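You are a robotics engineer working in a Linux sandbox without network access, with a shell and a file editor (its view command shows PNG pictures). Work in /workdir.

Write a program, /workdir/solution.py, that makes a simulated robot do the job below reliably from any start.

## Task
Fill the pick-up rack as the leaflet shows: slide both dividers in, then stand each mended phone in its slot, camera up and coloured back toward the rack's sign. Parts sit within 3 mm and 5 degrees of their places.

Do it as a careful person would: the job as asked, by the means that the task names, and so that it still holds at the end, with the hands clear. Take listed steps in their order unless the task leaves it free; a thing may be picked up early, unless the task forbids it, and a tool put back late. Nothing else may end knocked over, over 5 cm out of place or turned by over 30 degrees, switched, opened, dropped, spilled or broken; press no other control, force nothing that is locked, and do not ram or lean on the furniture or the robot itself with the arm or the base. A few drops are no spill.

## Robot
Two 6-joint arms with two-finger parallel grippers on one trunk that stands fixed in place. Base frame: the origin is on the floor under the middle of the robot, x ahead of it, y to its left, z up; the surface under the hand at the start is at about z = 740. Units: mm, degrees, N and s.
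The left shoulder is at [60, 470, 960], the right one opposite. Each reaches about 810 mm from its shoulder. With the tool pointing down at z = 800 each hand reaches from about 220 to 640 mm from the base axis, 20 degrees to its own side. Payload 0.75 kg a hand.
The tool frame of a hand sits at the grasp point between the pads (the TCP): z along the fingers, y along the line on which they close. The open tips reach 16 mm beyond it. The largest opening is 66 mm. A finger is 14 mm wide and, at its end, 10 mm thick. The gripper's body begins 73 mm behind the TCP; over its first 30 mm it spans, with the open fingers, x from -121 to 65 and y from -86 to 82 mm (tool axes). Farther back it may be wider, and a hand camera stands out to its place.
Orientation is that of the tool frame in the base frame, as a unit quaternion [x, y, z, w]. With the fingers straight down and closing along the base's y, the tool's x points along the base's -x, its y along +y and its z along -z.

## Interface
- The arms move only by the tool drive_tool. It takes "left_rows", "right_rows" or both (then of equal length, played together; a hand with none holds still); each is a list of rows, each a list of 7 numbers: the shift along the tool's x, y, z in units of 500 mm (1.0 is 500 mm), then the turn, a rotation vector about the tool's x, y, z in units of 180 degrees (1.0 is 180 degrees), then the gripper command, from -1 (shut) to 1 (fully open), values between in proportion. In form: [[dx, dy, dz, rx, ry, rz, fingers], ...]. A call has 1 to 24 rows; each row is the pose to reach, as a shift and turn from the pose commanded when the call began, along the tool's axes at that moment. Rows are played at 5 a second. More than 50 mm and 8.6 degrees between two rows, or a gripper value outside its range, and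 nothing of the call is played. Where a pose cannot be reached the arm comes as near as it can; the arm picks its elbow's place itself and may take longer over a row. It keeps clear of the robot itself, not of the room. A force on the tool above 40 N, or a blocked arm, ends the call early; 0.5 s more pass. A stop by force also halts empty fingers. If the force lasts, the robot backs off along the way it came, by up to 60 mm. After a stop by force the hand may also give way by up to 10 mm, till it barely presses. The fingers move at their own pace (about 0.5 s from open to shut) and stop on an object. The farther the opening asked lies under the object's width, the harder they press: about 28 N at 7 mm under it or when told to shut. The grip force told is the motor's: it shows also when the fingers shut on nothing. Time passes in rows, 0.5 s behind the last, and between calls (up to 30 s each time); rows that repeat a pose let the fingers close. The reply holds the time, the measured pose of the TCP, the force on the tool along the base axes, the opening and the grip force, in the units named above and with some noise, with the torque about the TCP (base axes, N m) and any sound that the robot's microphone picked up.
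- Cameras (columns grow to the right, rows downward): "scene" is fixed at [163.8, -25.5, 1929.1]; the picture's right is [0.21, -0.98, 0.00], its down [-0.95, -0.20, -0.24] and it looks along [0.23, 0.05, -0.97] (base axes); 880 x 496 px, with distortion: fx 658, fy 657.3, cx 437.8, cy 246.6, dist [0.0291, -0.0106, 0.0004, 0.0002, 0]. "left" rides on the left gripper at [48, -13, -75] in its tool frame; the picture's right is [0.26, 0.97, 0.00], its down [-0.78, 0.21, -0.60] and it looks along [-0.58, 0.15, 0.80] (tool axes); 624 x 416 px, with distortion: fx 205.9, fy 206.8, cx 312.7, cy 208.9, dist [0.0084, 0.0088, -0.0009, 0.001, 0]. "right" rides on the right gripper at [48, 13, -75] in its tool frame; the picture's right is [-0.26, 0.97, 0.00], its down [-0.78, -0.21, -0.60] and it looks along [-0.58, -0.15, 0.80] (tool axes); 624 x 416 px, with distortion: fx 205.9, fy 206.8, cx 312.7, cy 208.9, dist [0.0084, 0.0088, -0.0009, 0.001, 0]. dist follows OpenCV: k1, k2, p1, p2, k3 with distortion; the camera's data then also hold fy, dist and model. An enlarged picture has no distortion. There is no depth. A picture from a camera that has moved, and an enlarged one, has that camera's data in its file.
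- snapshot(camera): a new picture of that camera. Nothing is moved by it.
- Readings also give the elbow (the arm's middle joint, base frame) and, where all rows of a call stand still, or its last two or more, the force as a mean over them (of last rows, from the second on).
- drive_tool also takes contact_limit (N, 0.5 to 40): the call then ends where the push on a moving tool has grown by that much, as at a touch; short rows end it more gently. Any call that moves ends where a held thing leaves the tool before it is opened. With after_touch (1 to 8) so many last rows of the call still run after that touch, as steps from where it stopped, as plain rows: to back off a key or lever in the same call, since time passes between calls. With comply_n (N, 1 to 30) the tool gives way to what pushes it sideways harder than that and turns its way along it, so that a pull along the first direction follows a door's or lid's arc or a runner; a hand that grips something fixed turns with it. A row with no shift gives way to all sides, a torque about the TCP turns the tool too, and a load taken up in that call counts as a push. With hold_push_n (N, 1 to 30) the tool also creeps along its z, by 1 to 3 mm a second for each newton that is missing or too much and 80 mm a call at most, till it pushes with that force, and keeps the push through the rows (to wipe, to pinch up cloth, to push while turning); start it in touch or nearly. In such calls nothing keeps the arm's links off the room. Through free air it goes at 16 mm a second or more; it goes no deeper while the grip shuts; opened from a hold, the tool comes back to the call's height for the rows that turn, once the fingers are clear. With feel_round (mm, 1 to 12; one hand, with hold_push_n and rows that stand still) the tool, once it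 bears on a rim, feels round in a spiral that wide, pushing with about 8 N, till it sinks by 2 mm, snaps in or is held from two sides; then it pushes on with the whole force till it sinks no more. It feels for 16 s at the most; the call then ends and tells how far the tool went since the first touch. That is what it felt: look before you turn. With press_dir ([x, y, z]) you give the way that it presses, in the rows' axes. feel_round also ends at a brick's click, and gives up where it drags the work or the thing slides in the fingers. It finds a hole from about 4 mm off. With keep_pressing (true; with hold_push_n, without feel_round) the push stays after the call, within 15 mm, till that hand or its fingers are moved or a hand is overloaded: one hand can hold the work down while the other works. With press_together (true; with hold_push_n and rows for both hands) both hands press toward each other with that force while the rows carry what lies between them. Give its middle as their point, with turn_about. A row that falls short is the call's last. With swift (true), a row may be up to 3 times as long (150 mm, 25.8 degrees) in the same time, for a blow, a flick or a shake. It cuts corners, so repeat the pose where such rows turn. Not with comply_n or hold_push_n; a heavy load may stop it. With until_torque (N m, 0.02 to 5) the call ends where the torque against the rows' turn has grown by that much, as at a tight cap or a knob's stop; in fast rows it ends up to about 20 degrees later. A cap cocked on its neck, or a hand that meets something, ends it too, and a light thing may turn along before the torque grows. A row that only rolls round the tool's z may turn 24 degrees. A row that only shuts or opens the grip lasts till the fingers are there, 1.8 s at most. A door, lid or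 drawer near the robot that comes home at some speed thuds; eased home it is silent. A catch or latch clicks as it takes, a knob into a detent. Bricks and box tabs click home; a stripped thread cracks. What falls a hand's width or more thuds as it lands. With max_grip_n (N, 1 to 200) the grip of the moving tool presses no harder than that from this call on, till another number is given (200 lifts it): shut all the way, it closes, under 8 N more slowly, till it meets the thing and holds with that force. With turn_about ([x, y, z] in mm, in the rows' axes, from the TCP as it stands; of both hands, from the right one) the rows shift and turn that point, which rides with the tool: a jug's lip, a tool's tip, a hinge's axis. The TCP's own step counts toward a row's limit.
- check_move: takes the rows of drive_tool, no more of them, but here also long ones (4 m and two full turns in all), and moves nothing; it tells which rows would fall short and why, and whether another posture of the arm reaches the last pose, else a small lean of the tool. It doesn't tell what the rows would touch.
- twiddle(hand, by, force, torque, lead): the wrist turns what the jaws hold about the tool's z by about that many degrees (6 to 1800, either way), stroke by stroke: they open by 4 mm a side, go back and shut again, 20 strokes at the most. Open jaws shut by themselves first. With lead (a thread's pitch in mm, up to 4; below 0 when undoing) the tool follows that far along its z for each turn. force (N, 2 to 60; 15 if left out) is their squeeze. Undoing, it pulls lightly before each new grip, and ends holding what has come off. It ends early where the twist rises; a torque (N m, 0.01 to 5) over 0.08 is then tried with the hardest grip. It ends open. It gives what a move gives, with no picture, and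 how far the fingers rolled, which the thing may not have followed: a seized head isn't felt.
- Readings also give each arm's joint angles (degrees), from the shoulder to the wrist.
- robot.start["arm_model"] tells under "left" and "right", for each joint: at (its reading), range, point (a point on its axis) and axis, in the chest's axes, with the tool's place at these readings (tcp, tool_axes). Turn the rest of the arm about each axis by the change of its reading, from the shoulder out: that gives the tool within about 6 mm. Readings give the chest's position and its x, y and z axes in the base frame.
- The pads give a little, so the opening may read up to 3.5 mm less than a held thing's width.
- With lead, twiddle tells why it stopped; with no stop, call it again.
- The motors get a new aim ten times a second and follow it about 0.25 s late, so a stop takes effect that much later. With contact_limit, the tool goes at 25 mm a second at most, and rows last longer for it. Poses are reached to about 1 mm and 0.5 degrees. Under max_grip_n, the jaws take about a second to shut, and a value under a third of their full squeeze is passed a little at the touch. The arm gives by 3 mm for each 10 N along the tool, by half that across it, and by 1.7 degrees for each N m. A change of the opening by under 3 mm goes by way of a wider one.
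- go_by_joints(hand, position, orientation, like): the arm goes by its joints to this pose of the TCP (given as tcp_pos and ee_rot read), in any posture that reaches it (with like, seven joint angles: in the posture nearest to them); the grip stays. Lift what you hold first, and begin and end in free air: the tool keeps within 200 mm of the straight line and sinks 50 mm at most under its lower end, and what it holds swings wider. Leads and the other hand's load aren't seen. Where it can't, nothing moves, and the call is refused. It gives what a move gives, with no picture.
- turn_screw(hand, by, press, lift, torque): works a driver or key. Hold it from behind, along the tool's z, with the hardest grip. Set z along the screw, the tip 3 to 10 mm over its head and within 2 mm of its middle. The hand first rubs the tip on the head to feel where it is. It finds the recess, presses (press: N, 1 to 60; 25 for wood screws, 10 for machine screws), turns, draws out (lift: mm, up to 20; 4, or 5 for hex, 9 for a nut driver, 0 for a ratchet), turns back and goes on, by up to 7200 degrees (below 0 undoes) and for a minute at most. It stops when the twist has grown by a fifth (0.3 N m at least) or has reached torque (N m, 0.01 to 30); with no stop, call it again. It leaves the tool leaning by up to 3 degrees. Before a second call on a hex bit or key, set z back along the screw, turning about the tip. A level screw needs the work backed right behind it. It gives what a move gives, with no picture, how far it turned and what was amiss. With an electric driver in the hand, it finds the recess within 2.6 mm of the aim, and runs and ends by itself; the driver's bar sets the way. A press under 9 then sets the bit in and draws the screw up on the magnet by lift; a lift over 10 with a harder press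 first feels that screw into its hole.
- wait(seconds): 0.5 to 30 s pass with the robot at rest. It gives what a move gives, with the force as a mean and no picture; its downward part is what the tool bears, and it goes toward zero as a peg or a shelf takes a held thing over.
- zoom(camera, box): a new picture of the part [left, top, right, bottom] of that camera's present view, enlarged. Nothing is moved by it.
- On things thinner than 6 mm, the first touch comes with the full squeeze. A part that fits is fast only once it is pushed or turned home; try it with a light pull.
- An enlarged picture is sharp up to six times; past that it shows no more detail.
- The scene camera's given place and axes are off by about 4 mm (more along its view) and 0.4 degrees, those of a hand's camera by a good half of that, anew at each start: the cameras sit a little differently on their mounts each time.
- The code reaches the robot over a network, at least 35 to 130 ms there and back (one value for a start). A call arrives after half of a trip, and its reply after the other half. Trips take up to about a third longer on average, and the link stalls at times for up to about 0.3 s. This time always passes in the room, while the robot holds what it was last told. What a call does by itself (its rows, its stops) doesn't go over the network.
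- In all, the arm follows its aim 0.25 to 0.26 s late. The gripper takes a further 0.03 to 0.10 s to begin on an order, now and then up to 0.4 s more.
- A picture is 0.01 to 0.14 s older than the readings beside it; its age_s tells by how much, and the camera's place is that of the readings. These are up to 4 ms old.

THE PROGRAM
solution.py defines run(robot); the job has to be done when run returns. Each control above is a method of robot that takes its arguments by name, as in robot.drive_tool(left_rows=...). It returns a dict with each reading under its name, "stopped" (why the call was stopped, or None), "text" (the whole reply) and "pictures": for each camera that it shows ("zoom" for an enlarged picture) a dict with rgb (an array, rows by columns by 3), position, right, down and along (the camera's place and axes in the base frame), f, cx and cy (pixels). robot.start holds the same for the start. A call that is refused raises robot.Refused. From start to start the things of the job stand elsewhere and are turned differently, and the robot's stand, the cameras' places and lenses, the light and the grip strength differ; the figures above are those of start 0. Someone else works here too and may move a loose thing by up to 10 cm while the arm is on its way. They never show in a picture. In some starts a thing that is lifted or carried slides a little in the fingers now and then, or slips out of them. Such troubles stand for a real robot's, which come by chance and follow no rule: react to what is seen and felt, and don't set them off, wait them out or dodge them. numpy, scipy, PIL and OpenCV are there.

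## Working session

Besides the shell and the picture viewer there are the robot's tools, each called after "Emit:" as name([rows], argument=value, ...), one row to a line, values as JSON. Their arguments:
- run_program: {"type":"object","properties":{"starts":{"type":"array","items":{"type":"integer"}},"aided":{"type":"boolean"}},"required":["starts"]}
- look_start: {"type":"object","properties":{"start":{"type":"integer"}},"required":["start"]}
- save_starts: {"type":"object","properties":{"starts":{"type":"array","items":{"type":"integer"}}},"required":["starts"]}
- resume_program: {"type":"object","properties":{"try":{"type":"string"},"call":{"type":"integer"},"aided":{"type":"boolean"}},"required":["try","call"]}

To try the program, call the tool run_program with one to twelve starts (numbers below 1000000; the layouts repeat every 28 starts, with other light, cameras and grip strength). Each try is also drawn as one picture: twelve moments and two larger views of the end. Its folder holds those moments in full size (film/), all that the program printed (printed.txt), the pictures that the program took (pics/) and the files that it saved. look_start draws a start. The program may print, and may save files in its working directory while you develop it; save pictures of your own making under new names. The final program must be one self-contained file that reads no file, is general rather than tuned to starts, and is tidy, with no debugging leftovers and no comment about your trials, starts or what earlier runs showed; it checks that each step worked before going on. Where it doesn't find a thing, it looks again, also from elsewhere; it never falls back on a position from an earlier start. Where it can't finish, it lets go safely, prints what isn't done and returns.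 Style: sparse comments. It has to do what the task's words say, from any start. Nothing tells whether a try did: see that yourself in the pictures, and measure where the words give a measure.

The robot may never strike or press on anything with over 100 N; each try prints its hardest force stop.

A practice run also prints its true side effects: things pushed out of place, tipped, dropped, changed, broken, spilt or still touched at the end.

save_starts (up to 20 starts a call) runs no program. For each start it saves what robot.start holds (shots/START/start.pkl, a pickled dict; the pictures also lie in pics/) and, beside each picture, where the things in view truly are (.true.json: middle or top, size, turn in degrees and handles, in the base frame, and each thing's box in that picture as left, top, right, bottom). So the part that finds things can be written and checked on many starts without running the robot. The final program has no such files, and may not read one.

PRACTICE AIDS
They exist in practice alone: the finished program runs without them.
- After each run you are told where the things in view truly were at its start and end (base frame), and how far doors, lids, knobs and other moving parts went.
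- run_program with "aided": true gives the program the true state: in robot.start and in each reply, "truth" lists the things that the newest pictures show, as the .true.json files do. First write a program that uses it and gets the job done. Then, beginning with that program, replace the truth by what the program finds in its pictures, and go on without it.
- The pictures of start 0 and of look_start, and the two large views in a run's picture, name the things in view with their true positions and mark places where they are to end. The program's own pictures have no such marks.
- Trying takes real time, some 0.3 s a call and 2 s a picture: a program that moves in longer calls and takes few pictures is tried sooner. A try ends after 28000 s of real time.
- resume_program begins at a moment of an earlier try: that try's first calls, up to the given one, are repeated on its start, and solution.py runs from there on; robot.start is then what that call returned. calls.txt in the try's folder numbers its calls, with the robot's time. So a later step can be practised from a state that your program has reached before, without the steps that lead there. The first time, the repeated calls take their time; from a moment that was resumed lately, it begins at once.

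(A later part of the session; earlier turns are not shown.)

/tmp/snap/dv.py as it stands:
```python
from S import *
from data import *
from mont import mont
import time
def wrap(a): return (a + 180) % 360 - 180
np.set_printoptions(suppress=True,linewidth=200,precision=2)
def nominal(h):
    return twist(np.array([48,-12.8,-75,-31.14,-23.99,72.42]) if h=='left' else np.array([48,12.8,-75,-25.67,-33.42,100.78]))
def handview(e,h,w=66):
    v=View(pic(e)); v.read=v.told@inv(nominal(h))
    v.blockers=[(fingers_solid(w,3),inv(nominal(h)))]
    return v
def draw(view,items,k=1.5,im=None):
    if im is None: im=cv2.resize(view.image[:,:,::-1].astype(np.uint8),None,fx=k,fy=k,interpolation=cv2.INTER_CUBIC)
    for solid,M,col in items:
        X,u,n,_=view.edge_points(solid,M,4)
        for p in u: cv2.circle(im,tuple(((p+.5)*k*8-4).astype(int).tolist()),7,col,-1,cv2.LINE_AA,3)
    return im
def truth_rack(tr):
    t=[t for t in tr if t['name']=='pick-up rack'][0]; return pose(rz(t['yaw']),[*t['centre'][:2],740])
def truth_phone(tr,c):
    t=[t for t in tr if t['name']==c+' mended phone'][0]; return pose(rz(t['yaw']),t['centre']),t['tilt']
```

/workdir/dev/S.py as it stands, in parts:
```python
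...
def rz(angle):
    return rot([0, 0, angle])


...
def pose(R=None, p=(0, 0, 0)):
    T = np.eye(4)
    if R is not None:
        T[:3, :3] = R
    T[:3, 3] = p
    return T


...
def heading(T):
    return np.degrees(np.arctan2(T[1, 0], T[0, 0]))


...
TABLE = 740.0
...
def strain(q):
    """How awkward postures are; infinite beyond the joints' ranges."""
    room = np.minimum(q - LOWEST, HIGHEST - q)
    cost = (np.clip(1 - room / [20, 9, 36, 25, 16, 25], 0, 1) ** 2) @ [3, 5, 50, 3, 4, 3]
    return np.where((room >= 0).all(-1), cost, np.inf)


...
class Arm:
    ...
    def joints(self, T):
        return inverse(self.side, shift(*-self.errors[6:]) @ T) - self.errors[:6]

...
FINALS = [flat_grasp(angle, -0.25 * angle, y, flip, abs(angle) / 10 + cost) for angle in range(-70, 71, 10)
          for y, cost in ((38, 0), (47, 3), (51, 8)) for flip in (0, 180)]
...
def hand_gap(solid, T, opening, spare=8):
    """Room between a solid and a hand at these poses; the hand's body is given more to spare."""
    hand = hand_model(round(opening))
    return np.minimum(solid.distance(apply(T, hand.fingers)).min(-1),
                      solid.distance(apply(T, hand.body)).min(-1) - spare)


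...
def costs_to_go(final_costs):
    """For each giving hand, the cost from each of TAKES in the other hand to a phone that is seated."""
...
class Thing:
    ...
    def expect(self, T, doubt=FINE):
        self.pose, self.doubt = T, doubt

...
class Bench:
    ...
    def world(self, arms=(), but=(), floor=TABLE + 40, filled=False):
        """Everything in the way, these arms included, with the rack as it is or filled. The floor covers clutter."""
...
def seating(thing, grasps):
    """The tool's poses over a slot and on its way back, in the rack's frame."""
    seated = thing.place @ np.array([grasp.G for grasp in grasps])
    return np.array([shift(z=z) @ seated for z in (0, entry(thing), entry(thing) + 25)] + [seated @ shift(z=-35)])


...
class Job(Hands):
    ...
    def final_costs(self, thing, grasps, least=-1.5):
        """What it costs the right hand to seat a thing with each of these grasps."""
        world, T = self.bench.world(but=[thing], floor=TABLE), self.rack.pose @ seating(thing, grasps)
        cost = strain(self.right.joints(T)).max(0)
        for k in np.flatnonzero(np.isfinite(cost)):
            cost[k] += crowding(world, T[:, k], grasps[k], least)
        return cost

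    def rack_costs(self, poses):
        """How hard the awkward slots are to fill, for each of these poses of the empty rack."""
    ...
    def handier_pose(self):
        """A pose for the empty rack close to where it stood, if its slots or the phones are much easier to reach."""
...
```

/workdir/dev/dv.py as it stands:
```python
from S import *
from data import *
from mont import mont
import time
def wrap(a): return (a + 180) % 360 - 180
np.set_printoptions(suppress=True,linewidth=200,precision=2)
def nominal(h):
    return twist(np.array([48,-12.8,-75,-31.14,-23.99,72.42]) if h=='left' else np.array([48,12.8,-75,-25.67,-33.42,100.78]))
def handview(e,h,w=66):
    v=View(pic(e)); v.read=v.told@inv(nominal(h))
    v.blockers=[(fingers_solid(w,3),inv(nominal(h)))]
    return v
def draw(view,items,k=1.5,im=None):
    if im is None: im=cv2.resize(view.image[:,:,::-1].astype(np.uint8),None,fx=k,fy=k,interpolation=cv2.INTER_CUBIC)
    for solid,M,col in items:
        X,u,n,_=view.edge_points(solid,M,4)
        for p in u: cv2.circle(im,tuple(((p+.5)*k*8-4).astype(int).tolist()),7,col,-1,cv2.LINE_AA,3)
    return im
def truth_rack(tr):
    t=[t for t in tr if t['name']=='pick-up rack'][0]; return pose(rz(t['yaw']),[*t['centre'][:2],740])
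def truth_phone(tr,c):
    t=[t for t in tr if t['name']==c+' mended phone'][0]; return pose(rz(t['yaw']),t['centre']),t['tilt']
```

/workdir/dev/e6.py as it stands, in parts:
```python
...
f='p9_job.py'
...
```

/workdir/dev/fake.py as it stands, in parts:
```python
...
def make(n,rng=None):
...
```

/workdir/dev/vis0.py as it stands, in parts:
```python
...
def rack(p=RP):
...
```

```bash
cd /workdir/dev; ls ../shots | tr '\n' ' '; cat > t133.py <<'EOF'
from fake import *
j,r=make(23); b=j.bench; p=b.phones[8]
print(b.edge,[f[:2].round() for f in b.fixtures], b.rack.pose[:2,3])
R0=b.rack.pose
h=j.handier_pose(); print('handier',h[:2,3],heading(h), j.rack_costs(np.array([h,R0,pose(rz(84),(593,-271,740))])))
for d in (0,0),(3,2),(6,3),(-4,-2):
    b.rack.pose=pose(rz(84),(593+d[0],-271+d[1],740))
    for t in b.dividers+b.phones[:8]: t.seat=t.place; t.expect(b.rack.pose@t.place)
    c=j.final_costs(p,FINALS); T=b.rack.pose@seating(p,FINALS); q=j.right.joints(T); s=strain(q).max(0)
    w=b.world(but=[p],floor=TABLE)
    print(d,'finite',np.isfinite(c).sum(),'kin',np.isfinite(s).sum())
    if d==(0,0):
      for k in np.flatnonzero(np.isfinite(s)): print('   ',k,FINALS[k].width,'cost %.0f strain %.0f gap %.1f'%(FINALS[k].cost,s[k],hand_gap(w,T[:,k],FINALS[k].width+8,4).min()),q[0,k].round(),q[2,k].round())
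    print('   togo',costs_to_go(c)['left'].min(),costs_to_go(c)['right'].min())
EOF
python3 t133.py
```

```text
0 1 10 11 112 113 114 115 116 117 118 119 12 120 121 122 123 124 125 13 14 140 141 142 143 144 145 146 147 148 149 15 150 151 152 153 16 168 169 17 170 171 172 173 174 175 176 177 18 19 2 20 21 22 23 24 25 28 2820 29 3 30 31 32 33 34 35 36 37 38 39 4 40 41 5 56 57 58 59 6 60 61 62 63 64 65 66 67 68 69 7 8 84 85 86 87 88 89 9 90 91 92 93 94 95 96 97 [ 302.5 -422.5] [array([[ 782., -278.,  740.],
       [ 782.,  165.,  740.]]), array([[585., 413., 740.],
       [585., 413., 817.]])] [ 632. -257.]
handier [ 590.77 -272.35] 83.0 [111.87 625.69 134.21]
(0, 0) finite 1 kin 28
    66 8.0 cost 4 strain 27 gap -5.5 [13. 58. 44. 41. 69. 97.] [ 13.  55.  34.  38.  79. 106.]
    67 8.0 cost 4 strain 33 gap -5.5 [ 13.  58.  42.  40.  70. -82.] [ 13.  56.  31.  38.  81. -73.]
    68 8.0 cost 7 strain 31 gap -3.6 [13. 57. 43. 40. 70. 98.] [ 13.  55.  31.  38.  81. 107.]
    69 8.0 cost 7 strain 39 gap -3.5 [ 13.  57.  42.  40.  71. -81.] [ 13.  56.  28.  38.  82. -72.]
    70 8.0 cost 12 strain 34 gap -3.5 [13. 57. 43. 40. 71. 98.] [ 13.  55.  30.  38.  82. 107.]
    71 8.0 cost 12 strain 42 gap -1.0 [ 13.  57.  41.  40.  71. -81.] [ 13.  56.  27.  38.  83. -71.]
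    72 8.0 cost 5 strain 9 gap -5.5 [10. 57. 50. 53. 67. 86.] [10. 52. 45. 50. 74. 96.]
    73 8.0 cost 5 strain 11 gap -7.5 [ 10.  57.  49.  53.  67. -92.] [ 10.  52.  43.  50.  74. -83.]
    74 8.0 cost 8 strain 11 gap -5.5 [10. 56. 50. 53. 68. 87.] [10. 51. 43. 50. 75. 97.]
    75 8.0 cost 8 strain 13 gap -5.5 [ 10.  56.  49.  52.  68. -92.] [ 10.  52.  42.  49.  75. -82.]
    76 8.0 cost 13 strain 11 gap -5.5 [10. 56. 50. 53. 68. 88.] [10. 51. 43. 50. 75. 97.]
    77 8.0 cost 13 strain 14 gap -5.5 [ 10.  56.  49.  52.  68. -91.] [ 10.  52.  41.  49.  76. -81.]
    78 8.0 cost 6 strain 3 gap -8.9 [ 8. 58. 54. 65. 68. 77.] [ 8. 51. 51. 62. 72. 86.]
    79 8.0 cost 6 strain 4 gap -7.5 [   8.   58.   53.   65.   68. -103.] [  8.  51.  50.  62.  72. -93.]
    80 8.0 cost 9 strain 4 gap -5.5 [ 8. 57. 54. 65. 68. 77.] [ 8. 51. 50. 62. 73. 87.]
    81 8.0 cost 9 strain 4 gap -7.5 [   8.   57.   53.   65.   68. -102.] [  8.  51.  49.  62.  73. -92.]
    82 8.0 cost 14 strain 4 gap -5.5 [ 8. 57. 54. 65. 68. 78.] [ 8. 51. 50. 62. 73. 87.]
    83 8.0 cost 14 strain 5 gap -7.5 [   8.   57.   53.   65.   68. -101.] [  8.  51.  49.  61.  73. -92.]
    84 8.0 cost 7 strain 1 gap -8.9 [ 6. 61. 55. 76. 71. 68.] [ 6. 53. 55. 74. 73. 77.]
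    85 8.0 cost 7 strain 1 gap -7.5 [   6.   61.   55.   76.   71. -111.] [   6.   53.   54.   74.   73. -102.]
    86 8.0 cost 10 strain 1 gap -8.9 [ 6. 60. 55. 76. 71. 69.] [ 6. 52. 55. 74. 73. 78.]
    87 8.0 cost 10 strain 1 gap -7.5 [   6.   60.   55.   76.   71. -110.] [   6.   52.   54.   73.   74. -101.]
    88 8.0 cost 15 strain 1 gap -8.9 [ 6. 60. 55. 76. 71. 69.] [ 6. 52. 54. 73. 74. 78.]
    89 8.0 cost 15 strain 1 gap -7.5 [   6.   59.   55.   76.   71. -110.] [   6.   52.   54.   73.   74. -101.]
    90 59.0 cost 24 strain 0 gap -7.4 [  33.   46.   67.  -38.   41. -117.] [  33.   40.   61.  -32.   51. -127.]
    91 59.0 cost 24 strain 0 gap -6.4 [ 33.  46.  65. -37.  42.  61.] [ 33.  41.  59. -31.  52.  52.]
    92 59.0 cost 23 strain 7 gap -3.5 [  31.   49.   56.  -22.   53. -133.] [  31.   46.   47.  -20.   64. -138.]
    93 59.0 cost 23 strain 11 gap -5.4 [ 31.  50.  53. -22.  54.  46.] [ 31.  47.  43. -19.  66.  41.]
   togo 65.17154859187211 85.17154859187211
(3, 2) finite 0 kin 26
   togo inf inf
(6, 3) finite 0 kin 23
   togo inf inf
(-4, -2) finite 1 kin 28
   togo 53.18542115283551 73.18542115283552
```

```bash
cd /workdir/dev; ls; wc -l p[0-9]_*.py; cat mk.sh; cat t133.py
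```

```text
S.py
S_old.py
a.txt
an2.py
an2b.py
an3.py
b.txt
ba0.py
ba1.py
c67.pkl
cal1.py
cal2.py
cal4.pkl
cal5.pkl
cols.pkl
data.py
dbg.py
dv.py
e1.py
e10.py
e11.py
e12.py
e13.py
e14.py
e15.py
e16.py
e17.py
e18.py
e19.py
e2.py
e20.py
e3.py
e4.py
e5.py
e6.py
e7.py
e8.py
e9.py
ed.py
endchk.py
fake.py
held.pkl
lag76.pkl
lagdata.py
lib0.py
mk.sh
mont.py
old
overview_colours.pkl
p1_geom.py
p2_things.py
p3_arm.py
p4_vision.py
p5_scene.py
p6_control.py
p7_plan.py
p8_bench.py
p9_job.py
ph5.pkl
r033.txt
r54.pkl
r59.pkl
r67_a.pkl
r67_b.pkl
r67_base.pkl
r95.pkl
r98.pkl
r99.pkl
rackcases.pkl
replay.py
reviews.pkl
reviews_sil.pkl
rp.pkl
rp.py
slant.pkl
synth.py
t1.py
t10.py
t100.py
t101.py
t102.py
t103.py
t104.py
t11.py
t110.py
t111.py
t112.py
t113.py
t114.py
t115.py
t116.py
t117.py
t118.py
t119.py
t12.py
t120.py
t121.py
t122.py
t123.py
t124.py
t125.py
t126.py
t127.py
t128.py
t129.py
t13.py
t130.py
t131.py
t132.py
t133.py
t14.py
t15.py
t16.py
t17.py
t18.py
t19.py
t2.py
t20.py
t21.py
t22.py
t23.py
t24.py
t25.py
t26.py
t27.py
t28.py
t29.py
t3.py
t30.py
t31.py
t32.py
t33.py
t34.py
t35.py
t36.py
t37.py
t4.py
t40.pkl
t40.py
t41.pkl
t41.py
t42.py
t5.py
t50.py
t51.py
t52.py
t53.py
t54.py
t55.py
t56.py
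t57.py
t58.py
t59.py
t6.py
t60.py
t61.py
t62.py
t63.py
t64.py
t65.py
t66.py
t67.py
t68.py
t69.py
t7.py
t70.py
t71.py
t72.py
t73.py
t74.py
t75.py
t76.py
t77.py
t78.py
t79.py
t8.py
t80.py
t81.py
t82.py
t83.py
t84.py
t85.py
t86.py
t9.py
t90.py
t91.py
t92.py
t93.py
t94.py
t95.py
t96.py
t97.py
t98.py
t99.py
top.py
v.sh
vis0.py
x1.py
x2.py
x3.py
x4.py
x5.py
x6.py
x7.py
x8.py
   153 p1_geom.py
    58 p2_things.py
    76 p3_arm.py
   346 p4_vision.py
    95 p5_scene.py
   298 p6_control.py
   204 p7_plan.py
   322 p8_bench.py
   890 p9_job.py
  2442 total
cd /workdir/dev; cat p[0-9]_*.py > S.py
if [ -n "$1" ]; then cat S.py dbg.py $( [ "$1" != job ] && echo $1 ) > ../solution.py; fi
from fake import *
j,r=make(23); b=j.bench; p=b.phones[8]
print(b.edge,[f[:2].round() for f in b.fixtures], b.rack.pose[:2,3])
R0=b.rack.pose
h=j.handier_pose(); print('handier',h[:2,3],heading(h), j.rack_costs(np.array([h,R0,pose(rz(84),(593,-271,740))])))
for d in (0,0),(3,2),(6,3),(-4,-2):
    b.rack.pose=pose(rz(84),(593+d[0],-271+d[1],740))
    for t in b.dividers+b.phones[:8]: t.seat=t.place; t.expect(b.rack.pose@t.place)
    c=j.final_costs(p,FINALS); T=b.rack.pose@seating(p,FINALS); q=j.right.joints(T); s=strain(q).max(0)
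    w=b.world(but=[p],floor=TABLE)
    print(d,'finite',np.isfinite(c).sum(),'kin',np.isfinite(s).sum())
    if d==(0,0):
      for k in np.flatnonzero(np.isfinite(s)): print('   ',k,FINALS[k].width,'cost %.0f strain %.0f gap %.1f'%(FINALS[k].cost,s[k],hand_gap(w,T[:,k],FINALS[k].width+8,4).min()),q[0,k].round(),q[2,k].round())
    print('   togo',costs_to_go(c)['left'].min(),costs_to_go(c)['right'].min())
```

```bash
cd /workdir/dev; cat p7_plan.py; sed -n 1,260p p9_job.py
```

```text
# ---------------------------------------------------------------- grasps and paths

Grasp = namedtuple("Grasp", "G width opening cost final", defaults=[False])
STANDOFF, BONE = 70.0, 42.0
TIPS = box(PAD_X - 5, PAD_X + 5, -34, 34, TIP, TIP)[::2]
SOLES = box(-6, PAD_X + 5, -40, 40, TIP, TIP)[::2]
HEELS = np.array([(x, side * y, TIP) for x in (PAD_X - 5, PAD_X + 5) for side in (-1, 1) for y in (38, 43)])
PADS = shift(PAD_X, 0, TIP - 6)


def flat_grasp(angle, x, y, flip, cost=0.0):
    """Across a phone's thickness, with the fingertips at x, y; angle 0 comes from the camera end."""
    return Grasp(pose(rz(angle) @ rx(90) @ rz(flip), (x, y, 0)) @ shift(-PAD_X, 0, -TIP), 8.0, 32.0, cost)


def edge_grasp(angle, y, flip, cost=0.0):
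    """Across a phone's width; angle 0 comes from the camera end, 90 from the back."""
    return Grasp(pose(rx(90 + angle) @ rz(90 + flip), (0, y, 0)) @ shift(-PAD_X, 0, 9 - TIP), 59.0, OPEN, cost)


RELAYS = [flat_grasp(angle * side, x * side, y, flip, cost) for angle, x, y, cost, sides in (
    (180, 0, -22, 0.5, [1]), (180, 0, -38, 1.5, [1]), (0, 0, 26, 2, [1]), (0, 0, 38, 3, [1]),
    (150, -3, -24, 1, [1, -1]), (125, -5, -32, 1.5, [1, -1]), (90, 0, -32, 2, [1, -1]), (90, 0, 0, 1.5, [1, -1]),
    (90, 0, 32, 3, [1, -1]), (55, -5, 32, 3, [1, -1])) for side in sides for flip in (0, 180)]
FINALS = [flat_grasp(angle, -0.25 * angle, y, flip, abs(angle) / 10 + cost) for angle in range(-70, 71, 10)
          for y, cost in ((38, 0), (47, 3), (51, 8)) for flip in (0, 180)]
FINALS += [edge_grasp(angle, 46, flip, 20 + abs(angle) / 10) for angle in range(-40, 41, 10) for flip in (0, 180)]
TAKES = RELAYS + [grasp._replace(final=True) for grasp in FINALS]
TAKE_COSTS = np.array([8 + grasp.cost for grasp in TAKES])
DIVIDER_GRASPS = [Grasp(pose(rx(180 + angle) @ rz(90 + flip), (0, 21, 83 + abs(angle) / 10)) @ shift(-PAD_X, 0, -TIP),
                        3.0, 26.0, abs(angle) / 10 + max(angle, 0) / 10 + cost, True)
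                  for angle in range(-60, 61, 10) for flip, cost in ((0, 6), (180, 0))]
WALL_GRASPS = [Grasp(pose(ry(180 + angle) @ rz(flip), (x, 0, abs(angle) / 12 - 10)) @ shift(-PAD_X, 0, -TIP),
                     12.2, 30.0, abs(angle) / 10 + abs(x) / 20)
               for angle in range(-30, 31, 15) for x in (0, -70, 70) for flip in (0, 180)]
TOP_OPTIONS = np.array(list(product(*(np.unique(np.outer([1, -1], values)) for values in (
    (0, 10, 20, 30, 40, 47, 53), (0, 14, 28, 42, 49), (0, 4, 8, 13))), (0, 180))))
TOP_FRAMES = np.array([pose(ry(roll)) @ edge_grasp(90 + tilt, y, flip).G for tilt, y, roll, flip in TOP_OPTIONS])
PRESS_OPTIONS = np.random.default_rng(0).uniform(-1, 1, (6000, 4)) * [16, 48, 180, 50]
PRESSES = np.array([pose(rz(turn) @ ry(180 - lean), (x, y, 4)) @ shift(-PAD_X - np.copysign(4, lean), 0, -TIP)
                    for x, y, turn, lean in PRESS_OPTIONS])


def upper_face(T):
    return pose(ry(0 if T[2, 2] > 0 else 180))


def bite(G):
    """How far down a lying phone's sides the higher fingertip reaches."""
    depth = 4 + np.sign(G[..., 2:3, 2]) * apply(G, TIPS)[..., 2]
    return depth.reshape(*G.shape[:-2], 2, 2).max(-2).min(-1)


def top_grasps(T):
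    """Grasps across the width of a lying phone that keep the fingertips off what it lies on."""
    G = upper_face(T) @ TOP_FRAMES
    tilt, y, roll, _ = TOP_OPTIONS.T
    bottom = T[2, 3] + T[2, 1] * G[:, 1, 3] - 4 - 30 * abs(T[2, 0])
    floor = bottom - np.clip(bottom - TABLE - 4, -0.4, 5.5)
    tool = T @ G
    deeper = np.minimum((floor - apply(tool, SOLES)[..., 2].min(1)) / np.minimum(tool[:, 2, 2], -0.1), 3)
    G[:, :3, 3] += deeper[:, None] * G[:, :3, 2]
    cost = (tilt / 18) ** 2 + (y / 14) ** 2 + abs(roll) / 2 + 2 * np.clip(7.5 - bite(G), 0, 9)
    return [Grasp(G[k], 59.0, OPEN, cost[k]) for k in np.flatnonzero((bite(G) > 3.8) & (tool[:, 2, 2] < -0.4))]


def squared(G):
    """Shut fingers bring a thing to their middle and turn it flat against their pads."""
    axis = np.round(G[:3, 1]) @ G[:3, :3]
    turn = PADS @ pose(rot(np.degrees(np.cross(axis, [0, 1, 0])))) @ inv(PADS)
    held = turn @ inv(G)
    held[1, 3] = 0
    return inv(held)


def hand_gap(solid, T, opening, spare=8):
    """Room between a solid and a hand at these poses; the hand's body is given more to spare."""
    hand = hand_model(round(opening))
    return np.minimum(solid.distance(apply(T, hand.fingers)).min(-1),
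                      solid.distance(apply(T, hand.body)).min(-1) - spare)


def overlap(solid, grasp):
    """How far back from a grasp the fingers are clear of the thing, whatever their opening."""
    back = np.arange(0, STANDOFF, 2)
    T = grasp.G @ np.array([shift(z=-d) for d in back])
    gap = solid.distance(apply(T, hand_model(round(grasp.width / 2)).fingers)).min(-1)
    return back[gap < 4].max(initial=0) + 2


def meeting_costs(giver, wanted):
    """What it costs to pass a phone on to each wanted one of TAKES; infinite where the hands have no room."""
    gap = np.zeros(len(TAKES))
    for opening in {taker.opening for taker in TAKES}:
        group = np.flatnonzero(wanted & [taker.opening == opening for taker in TAKES])
        gap[group] = np.inf
        for back in 0, 30, 60:
            T = inv(giver.G) @ np.array([taker.G for taker in TAKES])[group]
            for mine, theirs, where in (giver.opening, opening, T), (opening, giver.opening, inv(T)):
                room = hand_gap(hand_model(round(mine)).solid, where @ shift(z=-back), theirs)
                gap[group] = np.minimum(gap[group], room)
            group = group[gap[group] > 6]
    return np.where(gap > 6, TAKE_COSTS + np.clip(16 - gap, 0, 10) / 2, np.inf)


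@lru_cache(None)
def relay_table():
    return np.array([meeting_costs(giver, np.ones(len(TAKES), bool)) for giver in RELAYS])


def costs_to_go(final_costs):
    """For each giving hand, the cost from each of TAKES in the other hand to a phone that is seated."""
    count = len(RELAYS)
    in_left, in_right = np.full(len(TAKES), np.inf), np.r_[np.full(count, np.inf), final_costs]
    for _ in range(2):
        in_left[:count] = (relay_table() + in_right).min(1)
        in_right[:count] = (relay_table() + in_left).min(1)
    return {"left": in_right, "right": in_left}


def bone_points(bones):
    share = np.linspace(0, 1, 8)[:, None]
    return (bones[..., :-1, None, :] * (1 - share) + bones[..., 1:, None, :] * share).reshape(*bones.shape[:-2], -1, 3)


def arm_pieces(arm, q=None, opening=None):
    q = arm.q if q is None else q
    ball = box(-1, 1, -1, 1, -1, 1) * 0.8 * BONE
    bones = arm.bones(q)
    hand = hand_model(round(arm.width if opening is None else opening))
    return [apply(arm.tool(q), piece) for piece in hand.solid.corners] + \
        [np.vstack([a + ball, b + ball]) for a, b in zip(bones[:-1], bones[1:])]


def arm_gap(world, arm, q, opening, grasp=None, load=None, spare=8):
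    T = arm.tool(q)
    gap = np.minimum(hand_gap(world, T, opening, spare), world.distance(bone_points(arm.bones(q))).min(-1) - BONE)
    if load:
        gap = np.minimum(gap, world.distance(apply(T @ inv(grasp.G), load.hull_points)).min(-1))
    return gap


def duration(a, b):
    return (abs(b - a) / [5, 5, 6, 9, 8, 9]).max(-1) + 0.02 * abs(b - a).sum(-1)


def way_points(arm, ends, rng):
    """Postures above and behind both ends of a move, and random ones between those."""
    nodes = list(ends)
    for T in arm.tool(ends):
        out = unit((T[:3, 3] - SHOULDER[arm.side]) * [1, 1, 0])
        for up, back, pitch in product((0, 45, 100, 170), (0, 60, 140), (0, 15, 35)):
            nodes.append(arm.joints(pose(rot(np.cross(out, [0, 0, pitch])) @ T[:3, :3],
                                         T[:3, 3] - back * out + [0, 0, up])))
    a, b = np.array(nodes)[rng.integers(len(nodes), size=(2, 80))]
    nodes = np.vstack([nodes[2:], a + rng.random((80, 6)) * (b - a)])
    return nodes[np.isfinite(strain(nodes))]


def shortest_route(nodes, cost, clear):
    """From the first node to the second. Only the legs of promising routes are checked."""
    checked = set()
    while len(checked) < 600:
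        length, previous = dijkstra(cost, indices=1, return_predecessors=True)
        if not np.isfinite(length[0]):
            break
        route = [0]
        while route[-1] != 1:
            route.append(previous[route[-1]])
        fresh = [leg for leg in map(frozenset, zip(route, route[1:])) if leg not in checked]
        if not fresh:
            return nodes[route[1:]]
        checked.add(fresh[0])
        i, j = fresh[0]
        q = subdivide(nodes[[i, j]], 1.5)
        if not (clear(q[::5]).all() and clear(q).all()):
            cost[i, j] = cost[j, i] = np.inf
    return None


def find_path(world, arm, goal, safe_area, rng):
    """Joint angles from where the arm is to the goal, clear of the world. A load keeps over the safe area."""
    def gaps(q):
        return arm_gap(world, arm, q, max(arm.width, arm.opening), arm.grasp, arm.load)

    def clear(q):
        away = np.linalg.norm(arm.tool(q)[:, None, :3, 3] - end_places, axis=2) + abs(q[:, None] - ends).max(2)
        return gaps(q) > np.minimum(margin, (np.minimum(end_gaps - 1.5, 0.7 * end_gaps) + 0.1 * away).min(1))

    ends = np.array([arm.q, goal])
    end_gaps, end_places = gaps(ends), arm.tool(ends)[:, :3, 3]
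    for margin in 25, 25, 20, 15:
        nodes = way_points(arm, ends, rng)
        nodes = np.vstack([ends, nodes[clear(nodes)]])
        cost = duration(nodes[:, None], nodes) + 1
        if arm.load:
            at = (arm.tool((nodes[:, None] + nodes) / 2) @ inv(arm.grasp.G))[..., :3, 3]
            cost *= 1 + safe_area.distance(at).clip(0) / 40
        route = shortest_route(nodes, cost, clear)
        if route is not None:
            return route
    raise Trouble(f"no clear way for the {arm.side} arm")


# ---------------------------------------------------------------- the hands' skills

CARRY = {"left": [-48, 18, 78, 0, 84], "right": [62, 35, 55, 0, 85]}


def cheapest(costs, fits):
    return next((k for k in np.argsort(costs)[:np.isfinite(costs).sum()] if fits(k)), None)


class Hands:
    def __init__(self, robot):
        self.rig = Rig(robot)
        self.bench = Bench(self.rig)
        self.left, self.right = self.arms = self.rig.left, self.rig.right
        self.rack, self.rng = self.bench.rack, np.random.default_rng(0)
        self.berths = {arm: self.berth(arm) for arm in self.arms}

    def berth(self, arm):
        """Where an empty hand waits: swung outward, as far as it takes to give the scene camera a free view."""
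        eye, shoulder = self.rig.cameras["scene"].T[:3, 3], SHOULDER[arm.side]
        rays = lattice(box(215, 700, -580, 480, TABLE, TABLE), 15) - eye
        poses = [pose(rz(np.copysign(swing, shoulder[1])), shoulder) @ pose(ry(180), (325, 0, 70))
                 for swing in (45, 70, 90, 110)]
        return min(poses, key=lambda T: np.sum(Solid(arm_pieces(arm, arm.joints(T))).cast(eye, rays)[0] < 1))

    def other(self, arm):
        return self.left if arm is self.right else self.right

    def go(self, arm, T, floor=TABLE + 40):
        world = self.bench.world([self.other(arm)], floor=floor)
        x, y = self.bench.edge
        over_table = Solid([box(x + 90, 640, y + 120, 480, 0, 1000)])
        for speed in 0.8 if arm.load else 1, 0.5, 0.4, 0.3, 0.3:
            if not self.rig.drive(arm, find_path(world, arm, arm.joints(T), over_table, self.rng), speed):
                return
            if not arm.stretched():
                break
        raise Trouble(f"the {arm.side} arm was stopped on its way")

    def park(self, arm, floor=TABLE + 40):
        """Out of the way; a load stays over the table."""
        T = arm.tool(np.r_[CARRY[arm.side], arm.q[5]]) if arm.load else self.berths[arm]
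        if apart(arm.tool(), T)[0] > 50:
            self.go(arm, T, floor)

    def go_to_view(self, arm, target, distance, wanted):
        """Takes a camera to a roomy place to see a point from; wanted rates joint angles and camera poses."""
        self.park(self.other(arm))
        turn = Rotation.from_euler("ZYZ", self.rng.uniform([-180, 125, -180], [180, 180, 180], (2000, 3)), True)
        C = np.array([pose(R) for R in turn.as_matrix()]) @ arm.lens
        world = self.bench.world([self.other(arm)])
        for farther in 1, 1.3, 1.7:
            C[:, :3, 3] = target - C[:, :3, :3] @ unit(np.array([0, -0.46, 1])) * distance * farther
            q = arm.joints(C @ inv(arm.lens))
            best = cheapest(strain(q) + duration(q, arm.q) / 30 + wanted(q, C),
                            lambda k: arm_gap(world, arm, q[k], OPEN) > 45)
            if best is not None:
                return self.go(arm, arm.tool(q[best]))
        raise Trouble(f"no place for the {arm.side} camera to look from")

    def look(self, arm, thing, least=0.55):
        """Measures a thing at rest with a hand's camera. The load and the phones in it may hide the rack."""
        here = SimpleNamespace(camera=arm.side, q=arm.q, T=arm.tool() @ arm.lens)
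        slack = np.linalg.norm(self.rig.calibration.doubt(here)[3:])
        view = self.bench.zoom(arm.side, self.bench.extent(thing), 14 + 9 * slack)
        fit = self.bench.measure(thing, view)
        if fit.quality >= least:
            self.bench.note(thing, view, fit)
        elif not (thing is self.rack and arm.load and fit.points < 60):
            raise Trouble(f"the {thing.name} is not where it was")
        return view, fit

    def fit_lens(self, arm):
        """The camera's true place on the hand, from how it sees the fingers."""
        fingers = np.vstack([TIPS * [1, 0, 9], TIPS * [1, 1.6, -1]])
        view = self.rig.zoom(arm.side, apply(arm.tool(), fingers))
        view.blockers = []
        return fit_outline(view, fingers_solid(arm.width), inv(arm.mount), np.diag([2] * 3 + [0.05] * 3),
                           COLOURS["finger"])

    def calibrate(self, arm, thing, distance):
        """Looks at one thing from five different postures; the scene camera shows that it stayed put."""
        lenses, visited, failures, calibration = [], [], 0, self.rig.calibration

        def novelty(q, C):
            if not visited:
                return abs(q[:, 3:] - [0, 80, 0]).sum(1) / 50
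            return -np.linalg.norm((q[:, None] - visited) / [20, 20, 30, 30, 15, 80], axis=2).min(1).clip(0, 4)

        above, before = self.bench.from_above(thing)
        calibration.begin(arm, thing, above, before)
        self.bench.note(thing, above, before)
        arm.opening = OPEN
        while len(visited) - failures < 5:
            self.go_to_view(arm, thing.points().mean(0), distance, novelty)
            visited.append(arm.q)
            if len(lenses) < 3:
                lenses.append(self.fit_lens(arm))
                best = max(lenses, key=lambda fit: fit.quality)
                arm.lens = inv(best.M) if best.quality > 0.5 else arm.mount
            try:
                view, fit = self.look(arm, thing, 0.66 - 0.03 * failures)
                calibration.add(arm, view, fit)
                self.bench.note(thing, view, fit)
            except Trouble:
                failures += 1
                if failures > 3:
                    raise
        self.park(arm)
        after = self.bench.from_above(thing)[1]
        bearings = [unit(apply(fit.M, thing.block).mean(0)) for fit in (before, after)]
        if np.linalg.norm(bearings[0] - bearings[1]) * after.M[2, 3] > 3:
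            raise Trouble(f"the {thing.name} has moved")

    def inspect_load(self, arm, free=True):
        """Measures how the load lies in the fingers: as it was seized, slid a little or, in free air, turned far."""
        thing, grasp = arm.load, arm.grasp
        view = self.bench.zoom(arm.side, apply(arm.load_pose(), thing.hull_points), 30)

        def attempt(slide, turn=0):
            G = arm.seized @ PADS @ pose(ry(turn)) @ inv(PADS)
            root = spread((G @ PADS, [1.2 * slide, 0.8, slide, 3.5 if grasp.width > 20 else 0.6, 1.3 * slide, 0.6]))
            fit = self.bench.fit(thing, view, view.T @ inv(arm.lens) @ inv(G), root)
            between_pads = thing.solid.distance((inv(arm.lens @ fit.M) @ PADS)[:3, 3]) < 6
            return fit._replace(quality=fit.quality * between_pads)

        fit = still = attempt(1)
        if still.points < 25 and not free:
            return
        slid = attempt(6)
        if slid.quality > max(still.quality + 0.04, 0.7 * still.quality + 0.25):
            fit = slid
        if fit.quality < 0.5 and free:
            view = self.bench.zoom(arm.side, apply(arm.tool(), box(-90, 90, -50, 50, -20, 120)))
            turned = max((attempt(7, turn) for turn in range(-80, 81, 20)), key=lambda fit: fit.quality)
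            fit = turned if turned.quality > 0.6 else fit
        arm.askew = arm.askew + 1 if fit.quality < 0.35 else 0
        if arm.askew:
            raise Trouble(f"the {thing.name} lies askew in the {arm.side} hand")
        arm.grasp = grasp._replace(G=inv(arm.lens @ fit.M))
        if fit is not still:
            arm.seized = arm.grasp.G
        thing.pose = arm.load_pose()

    def close_on(self, arm, thing, grasp, look):
        """From the standoff: looks again, moves in and shuts the fingers."""
        clear, wide = overlap(thing.solid, grasp), grasp.width > 20
        depth = bite(grasp.G) if wide and not grasp.final else 7
        tips = TIPS * [1, grasp.opening / OPEN, 1]
        self.rig.line(arm, thing.pose @ grasp.G @ shift(z=-clear - 10))
        look()
        T = thing.pose @ grasp.G

        def miss(back, tolerance):
            return abs((apply(shift(z=back) @ inv(T) @ arm.tool(), tips) - tips) / tolerance).max()

        self.rig.settle(arm, T @ shift(z=-clear), lambda: miss(clear, [4, 1.3 if wide else 2.5, 4]),
                        T @ shift(z=-clear - 12))
        try:
            # A first short step shows whether a fingertip has come down on top of it.
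            spare = depth - 7 if depth > 9 else 0
            for back in [clear - 15] * int(clear > 22 + spare) + [spare]:
                self.rig.settle(arm, T @ shift(z=-back), lambda: miss(back, [6, 2.5, 3 if back else 2]), None,
                                0.25, False, 2)
                if miss(back, [10, 5, np.clip(depth - spare - 2.8, 2, 5) if wide else 5]) > 1:
                    raise Trouble(f"the fingers do not get round the {thing.name}")
            # A deeper hold is firmer, but what the phone lies on may be in the way.
            for back in 0, spare:
                if spare and miss(0, [10, 5, 2.5]) > 1:
                    self.rig.line(arm, T @ shift(z=-back), 0.25, free=False)
            G = inv(thing.pose) @ arm.tool()
            self.rig.grip(arm, 0, ease=True)
            if not arm.holds(grasp):
                raise Trouble(f"the fingers did not get the {thing.name}")
        except Trouble:
            thing.misses.append(T)
            self.let_go(arm, grasp.opening, clear + 25)
            raise
        arm.load, arm.seized, arm.askew = thing, squared(G), 0
        arm.grasp = grasp._replace(G=arm.seized)
        thing.seat, thing.checked, thing.sought, thing.misses = None, False, False, []
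        thing.expect(arm.load_pose())

    def let_go(self, arm, opening, distance):
        arm.load = None
        self.rig.grip(arm, opening)
        self.rig.line(arm, arm.tool() @ shift(z=-distance), 0.4, free=False)

    def put_back(self, arm):
        """Sets a divider down in its stand and a phone on bare table, as low and as level as the grip allows."""
        thing, G, opening = arm.load, arm.grasp.G, arm.grasp.opening
        if thing.solid is DIVIDER:
            P, cost = thing.home @ np.array([pose(rx(lean)) for lean in range(-40, 41, 4)]), 0
            level = apply(thing.home, thing.block)[:, 2].min()
        else:
            tilts = self.rng.normal(size=(5000, 3)) * [1, 1, 0] * self.rng.choice([1, 12, 35], (5000, 1))
            P = np.array([pose(rz(self.rng.uniform(0, 360)) @ rot(tilt) @ ry(self.rng.choice([0, 180])))
                          for tilt in tilts])
            P[:, :2, 3], level = self.rng.uniform(self.bench.edge + 90, [560, 450], (len(P), 2)), TABLE
            cost = 30 * (self.bench.ground_under(apply(P, thing.hull_points), 15) > TABLE).mean(1)
            cost += 14 * (P[:, 2, 2] < 0) + np.linalg.norm(abs(P[:, :2, 3]) - [430, 200], axis=1) / 50
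        lowest = apply(P, np.vstack([thing.block, apply(G, hand_model(round(opening)).solid.points)]))[..., 2].min(1)
        P[:, 2, 3] += level + 2 - lowest
        q = arm.joints(np.array([P @ G, shift(z=50) @ P @ G, P @ G @ shift(z=-40)]))
        load = thing if thing.solid is PHONE else None
        world = self.bench.world([self.other(arm)], floor=TABLE - 30, filled=bool(load))
        best = cheapest(cost + strain(q).max(0) + (P[:, 2, 3] - level) / 2,
                        lambda k: arm_gap(world, arm, q[:, k], opening, arm.grasp, load).min() > (12 if load else 0))
        if best is None:
            raise Trouble(f"no way to lay the {thing.name} down")
        self.go(arm, shift(z=50) @ P[best] @ G)
        self.rig.line(arm, P[best] @ G, 0.2, free=False)
        thing.expect(None)
        self.let_go(arm, opening, 40)

    def ground_costs(self, T, bites):
        """For picking poses: the hand's body must clear the ground, and a fingertip may land on a mat's block."""
        body, heels = apply(T, hand_model(OPEN).body), apply(T, HEELS)
        room = (body[..., 2] - self.bench.ground_under(body, 8)).min(1)
        blocked = (np.minimum(self.bench.ground_under(heels), MAT) - heels[..., 2]).max(1).clip(0)
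        return np.where(room > 0, (8 - room).clip(0) / 1.5, np.inf) + 2 * (5.5 - bites + blocked).clip(0, 4)

    def easiest_pick(self, arm, thing, world, P, costs, least):
        """Which of these poses of a lying phone, each with its cost, is best to pick it up from; None if none."""
        grasps = top_grasps(thing.pose)
        G = np.array([grasp.G for grasp in grasps]).reshape(-1, 4, 4)
        costs = costs[:, None] + [grasp.cost for grasp in grasps] + self.ground_costs(thing.pose @ G, bite(G))
        q = arm.joints(P[:, None] @ np.array([G, G @ shift(z=-STANDOFF)])[:, None]).reshape(2, -1, 6)
        best = cheapest(costs.ravel() + strain(q).max(0), lambda k: arm_gap(world, arm, q[:, k], OPEN).min() > least)
        return None if best is None else best // len(G)

    def hemmed_in(self, thing, filled):
        """Whether a phone lies near the rack, as it is or filled, and neither hand can get at it there."""
        if thing.pose is None or not self.bench.loose(thing) or apart(thing.pose, self.rack.pose)[0] > 320:
            return False
        loose = [t for t in self.bench.phones + self.bench.dividers if self.bench.loose(t)]
        world = self.bench.world(but=loose, floor=TABLE - 30, filled=filled)
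        return all(self.easiest_pick(arm, thing, world, thing.pose[None], np.zeros(1), -2) is None for arm in self.arms)

    def drag_moves(self, arm, thing, world):
        """Straight moves over bare table toward where a phone is easy to pick up, the best first."""
        lengths = np.arange(12, 260, 12)
        moves = np.array([[pose(p=length * rz(angle)[:, 0]) for length in lengths] for angle in range(0, 360, 8)])
        P = moves @ thing.pose
        points, gap = apply(P, thing.hull_points), world.distance(apply(thing.pose, thing.hull_points)).min()
        raised = (self.bench.ground_under(points) > TABLE) & (PHONE.distance(apply(inv(thing.pose), points)) > 8)
        squeeze = (min(gap, 10) - world.distance(points).min(-1)).clip(0)
        cost = np.where(squeeze < 9, 2 * squeeze + 60 * raised.mean(-1), np.inf)
        cost = np.maximum.accumulate(cost, 1) + lengths / 15 + self.rng.uniform(0, 4, (len(P), 1))
        free = (cost < np.inf) & (lengths > 20) & (P[..., :2, 3] > self.bench.edge + 50).all(-1)
        moves, cost = moves[free][:, :3, 3], cost[free]
        best = self.easiest_pick(arm, thing, world, P[free], cost + 20 * (np.linalg.norm(moves, axis=1) < 30), 3)
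        if best is None:
            return []
        left = np.linalg.norm(moves - moves[best], axis=1)
        return [moves[k] for k in np.argsort(cost + left / 3) if left[k] < np.linalg.norm(moves[best]) - 10]

    def plan_drag(self, arm, thing):
```

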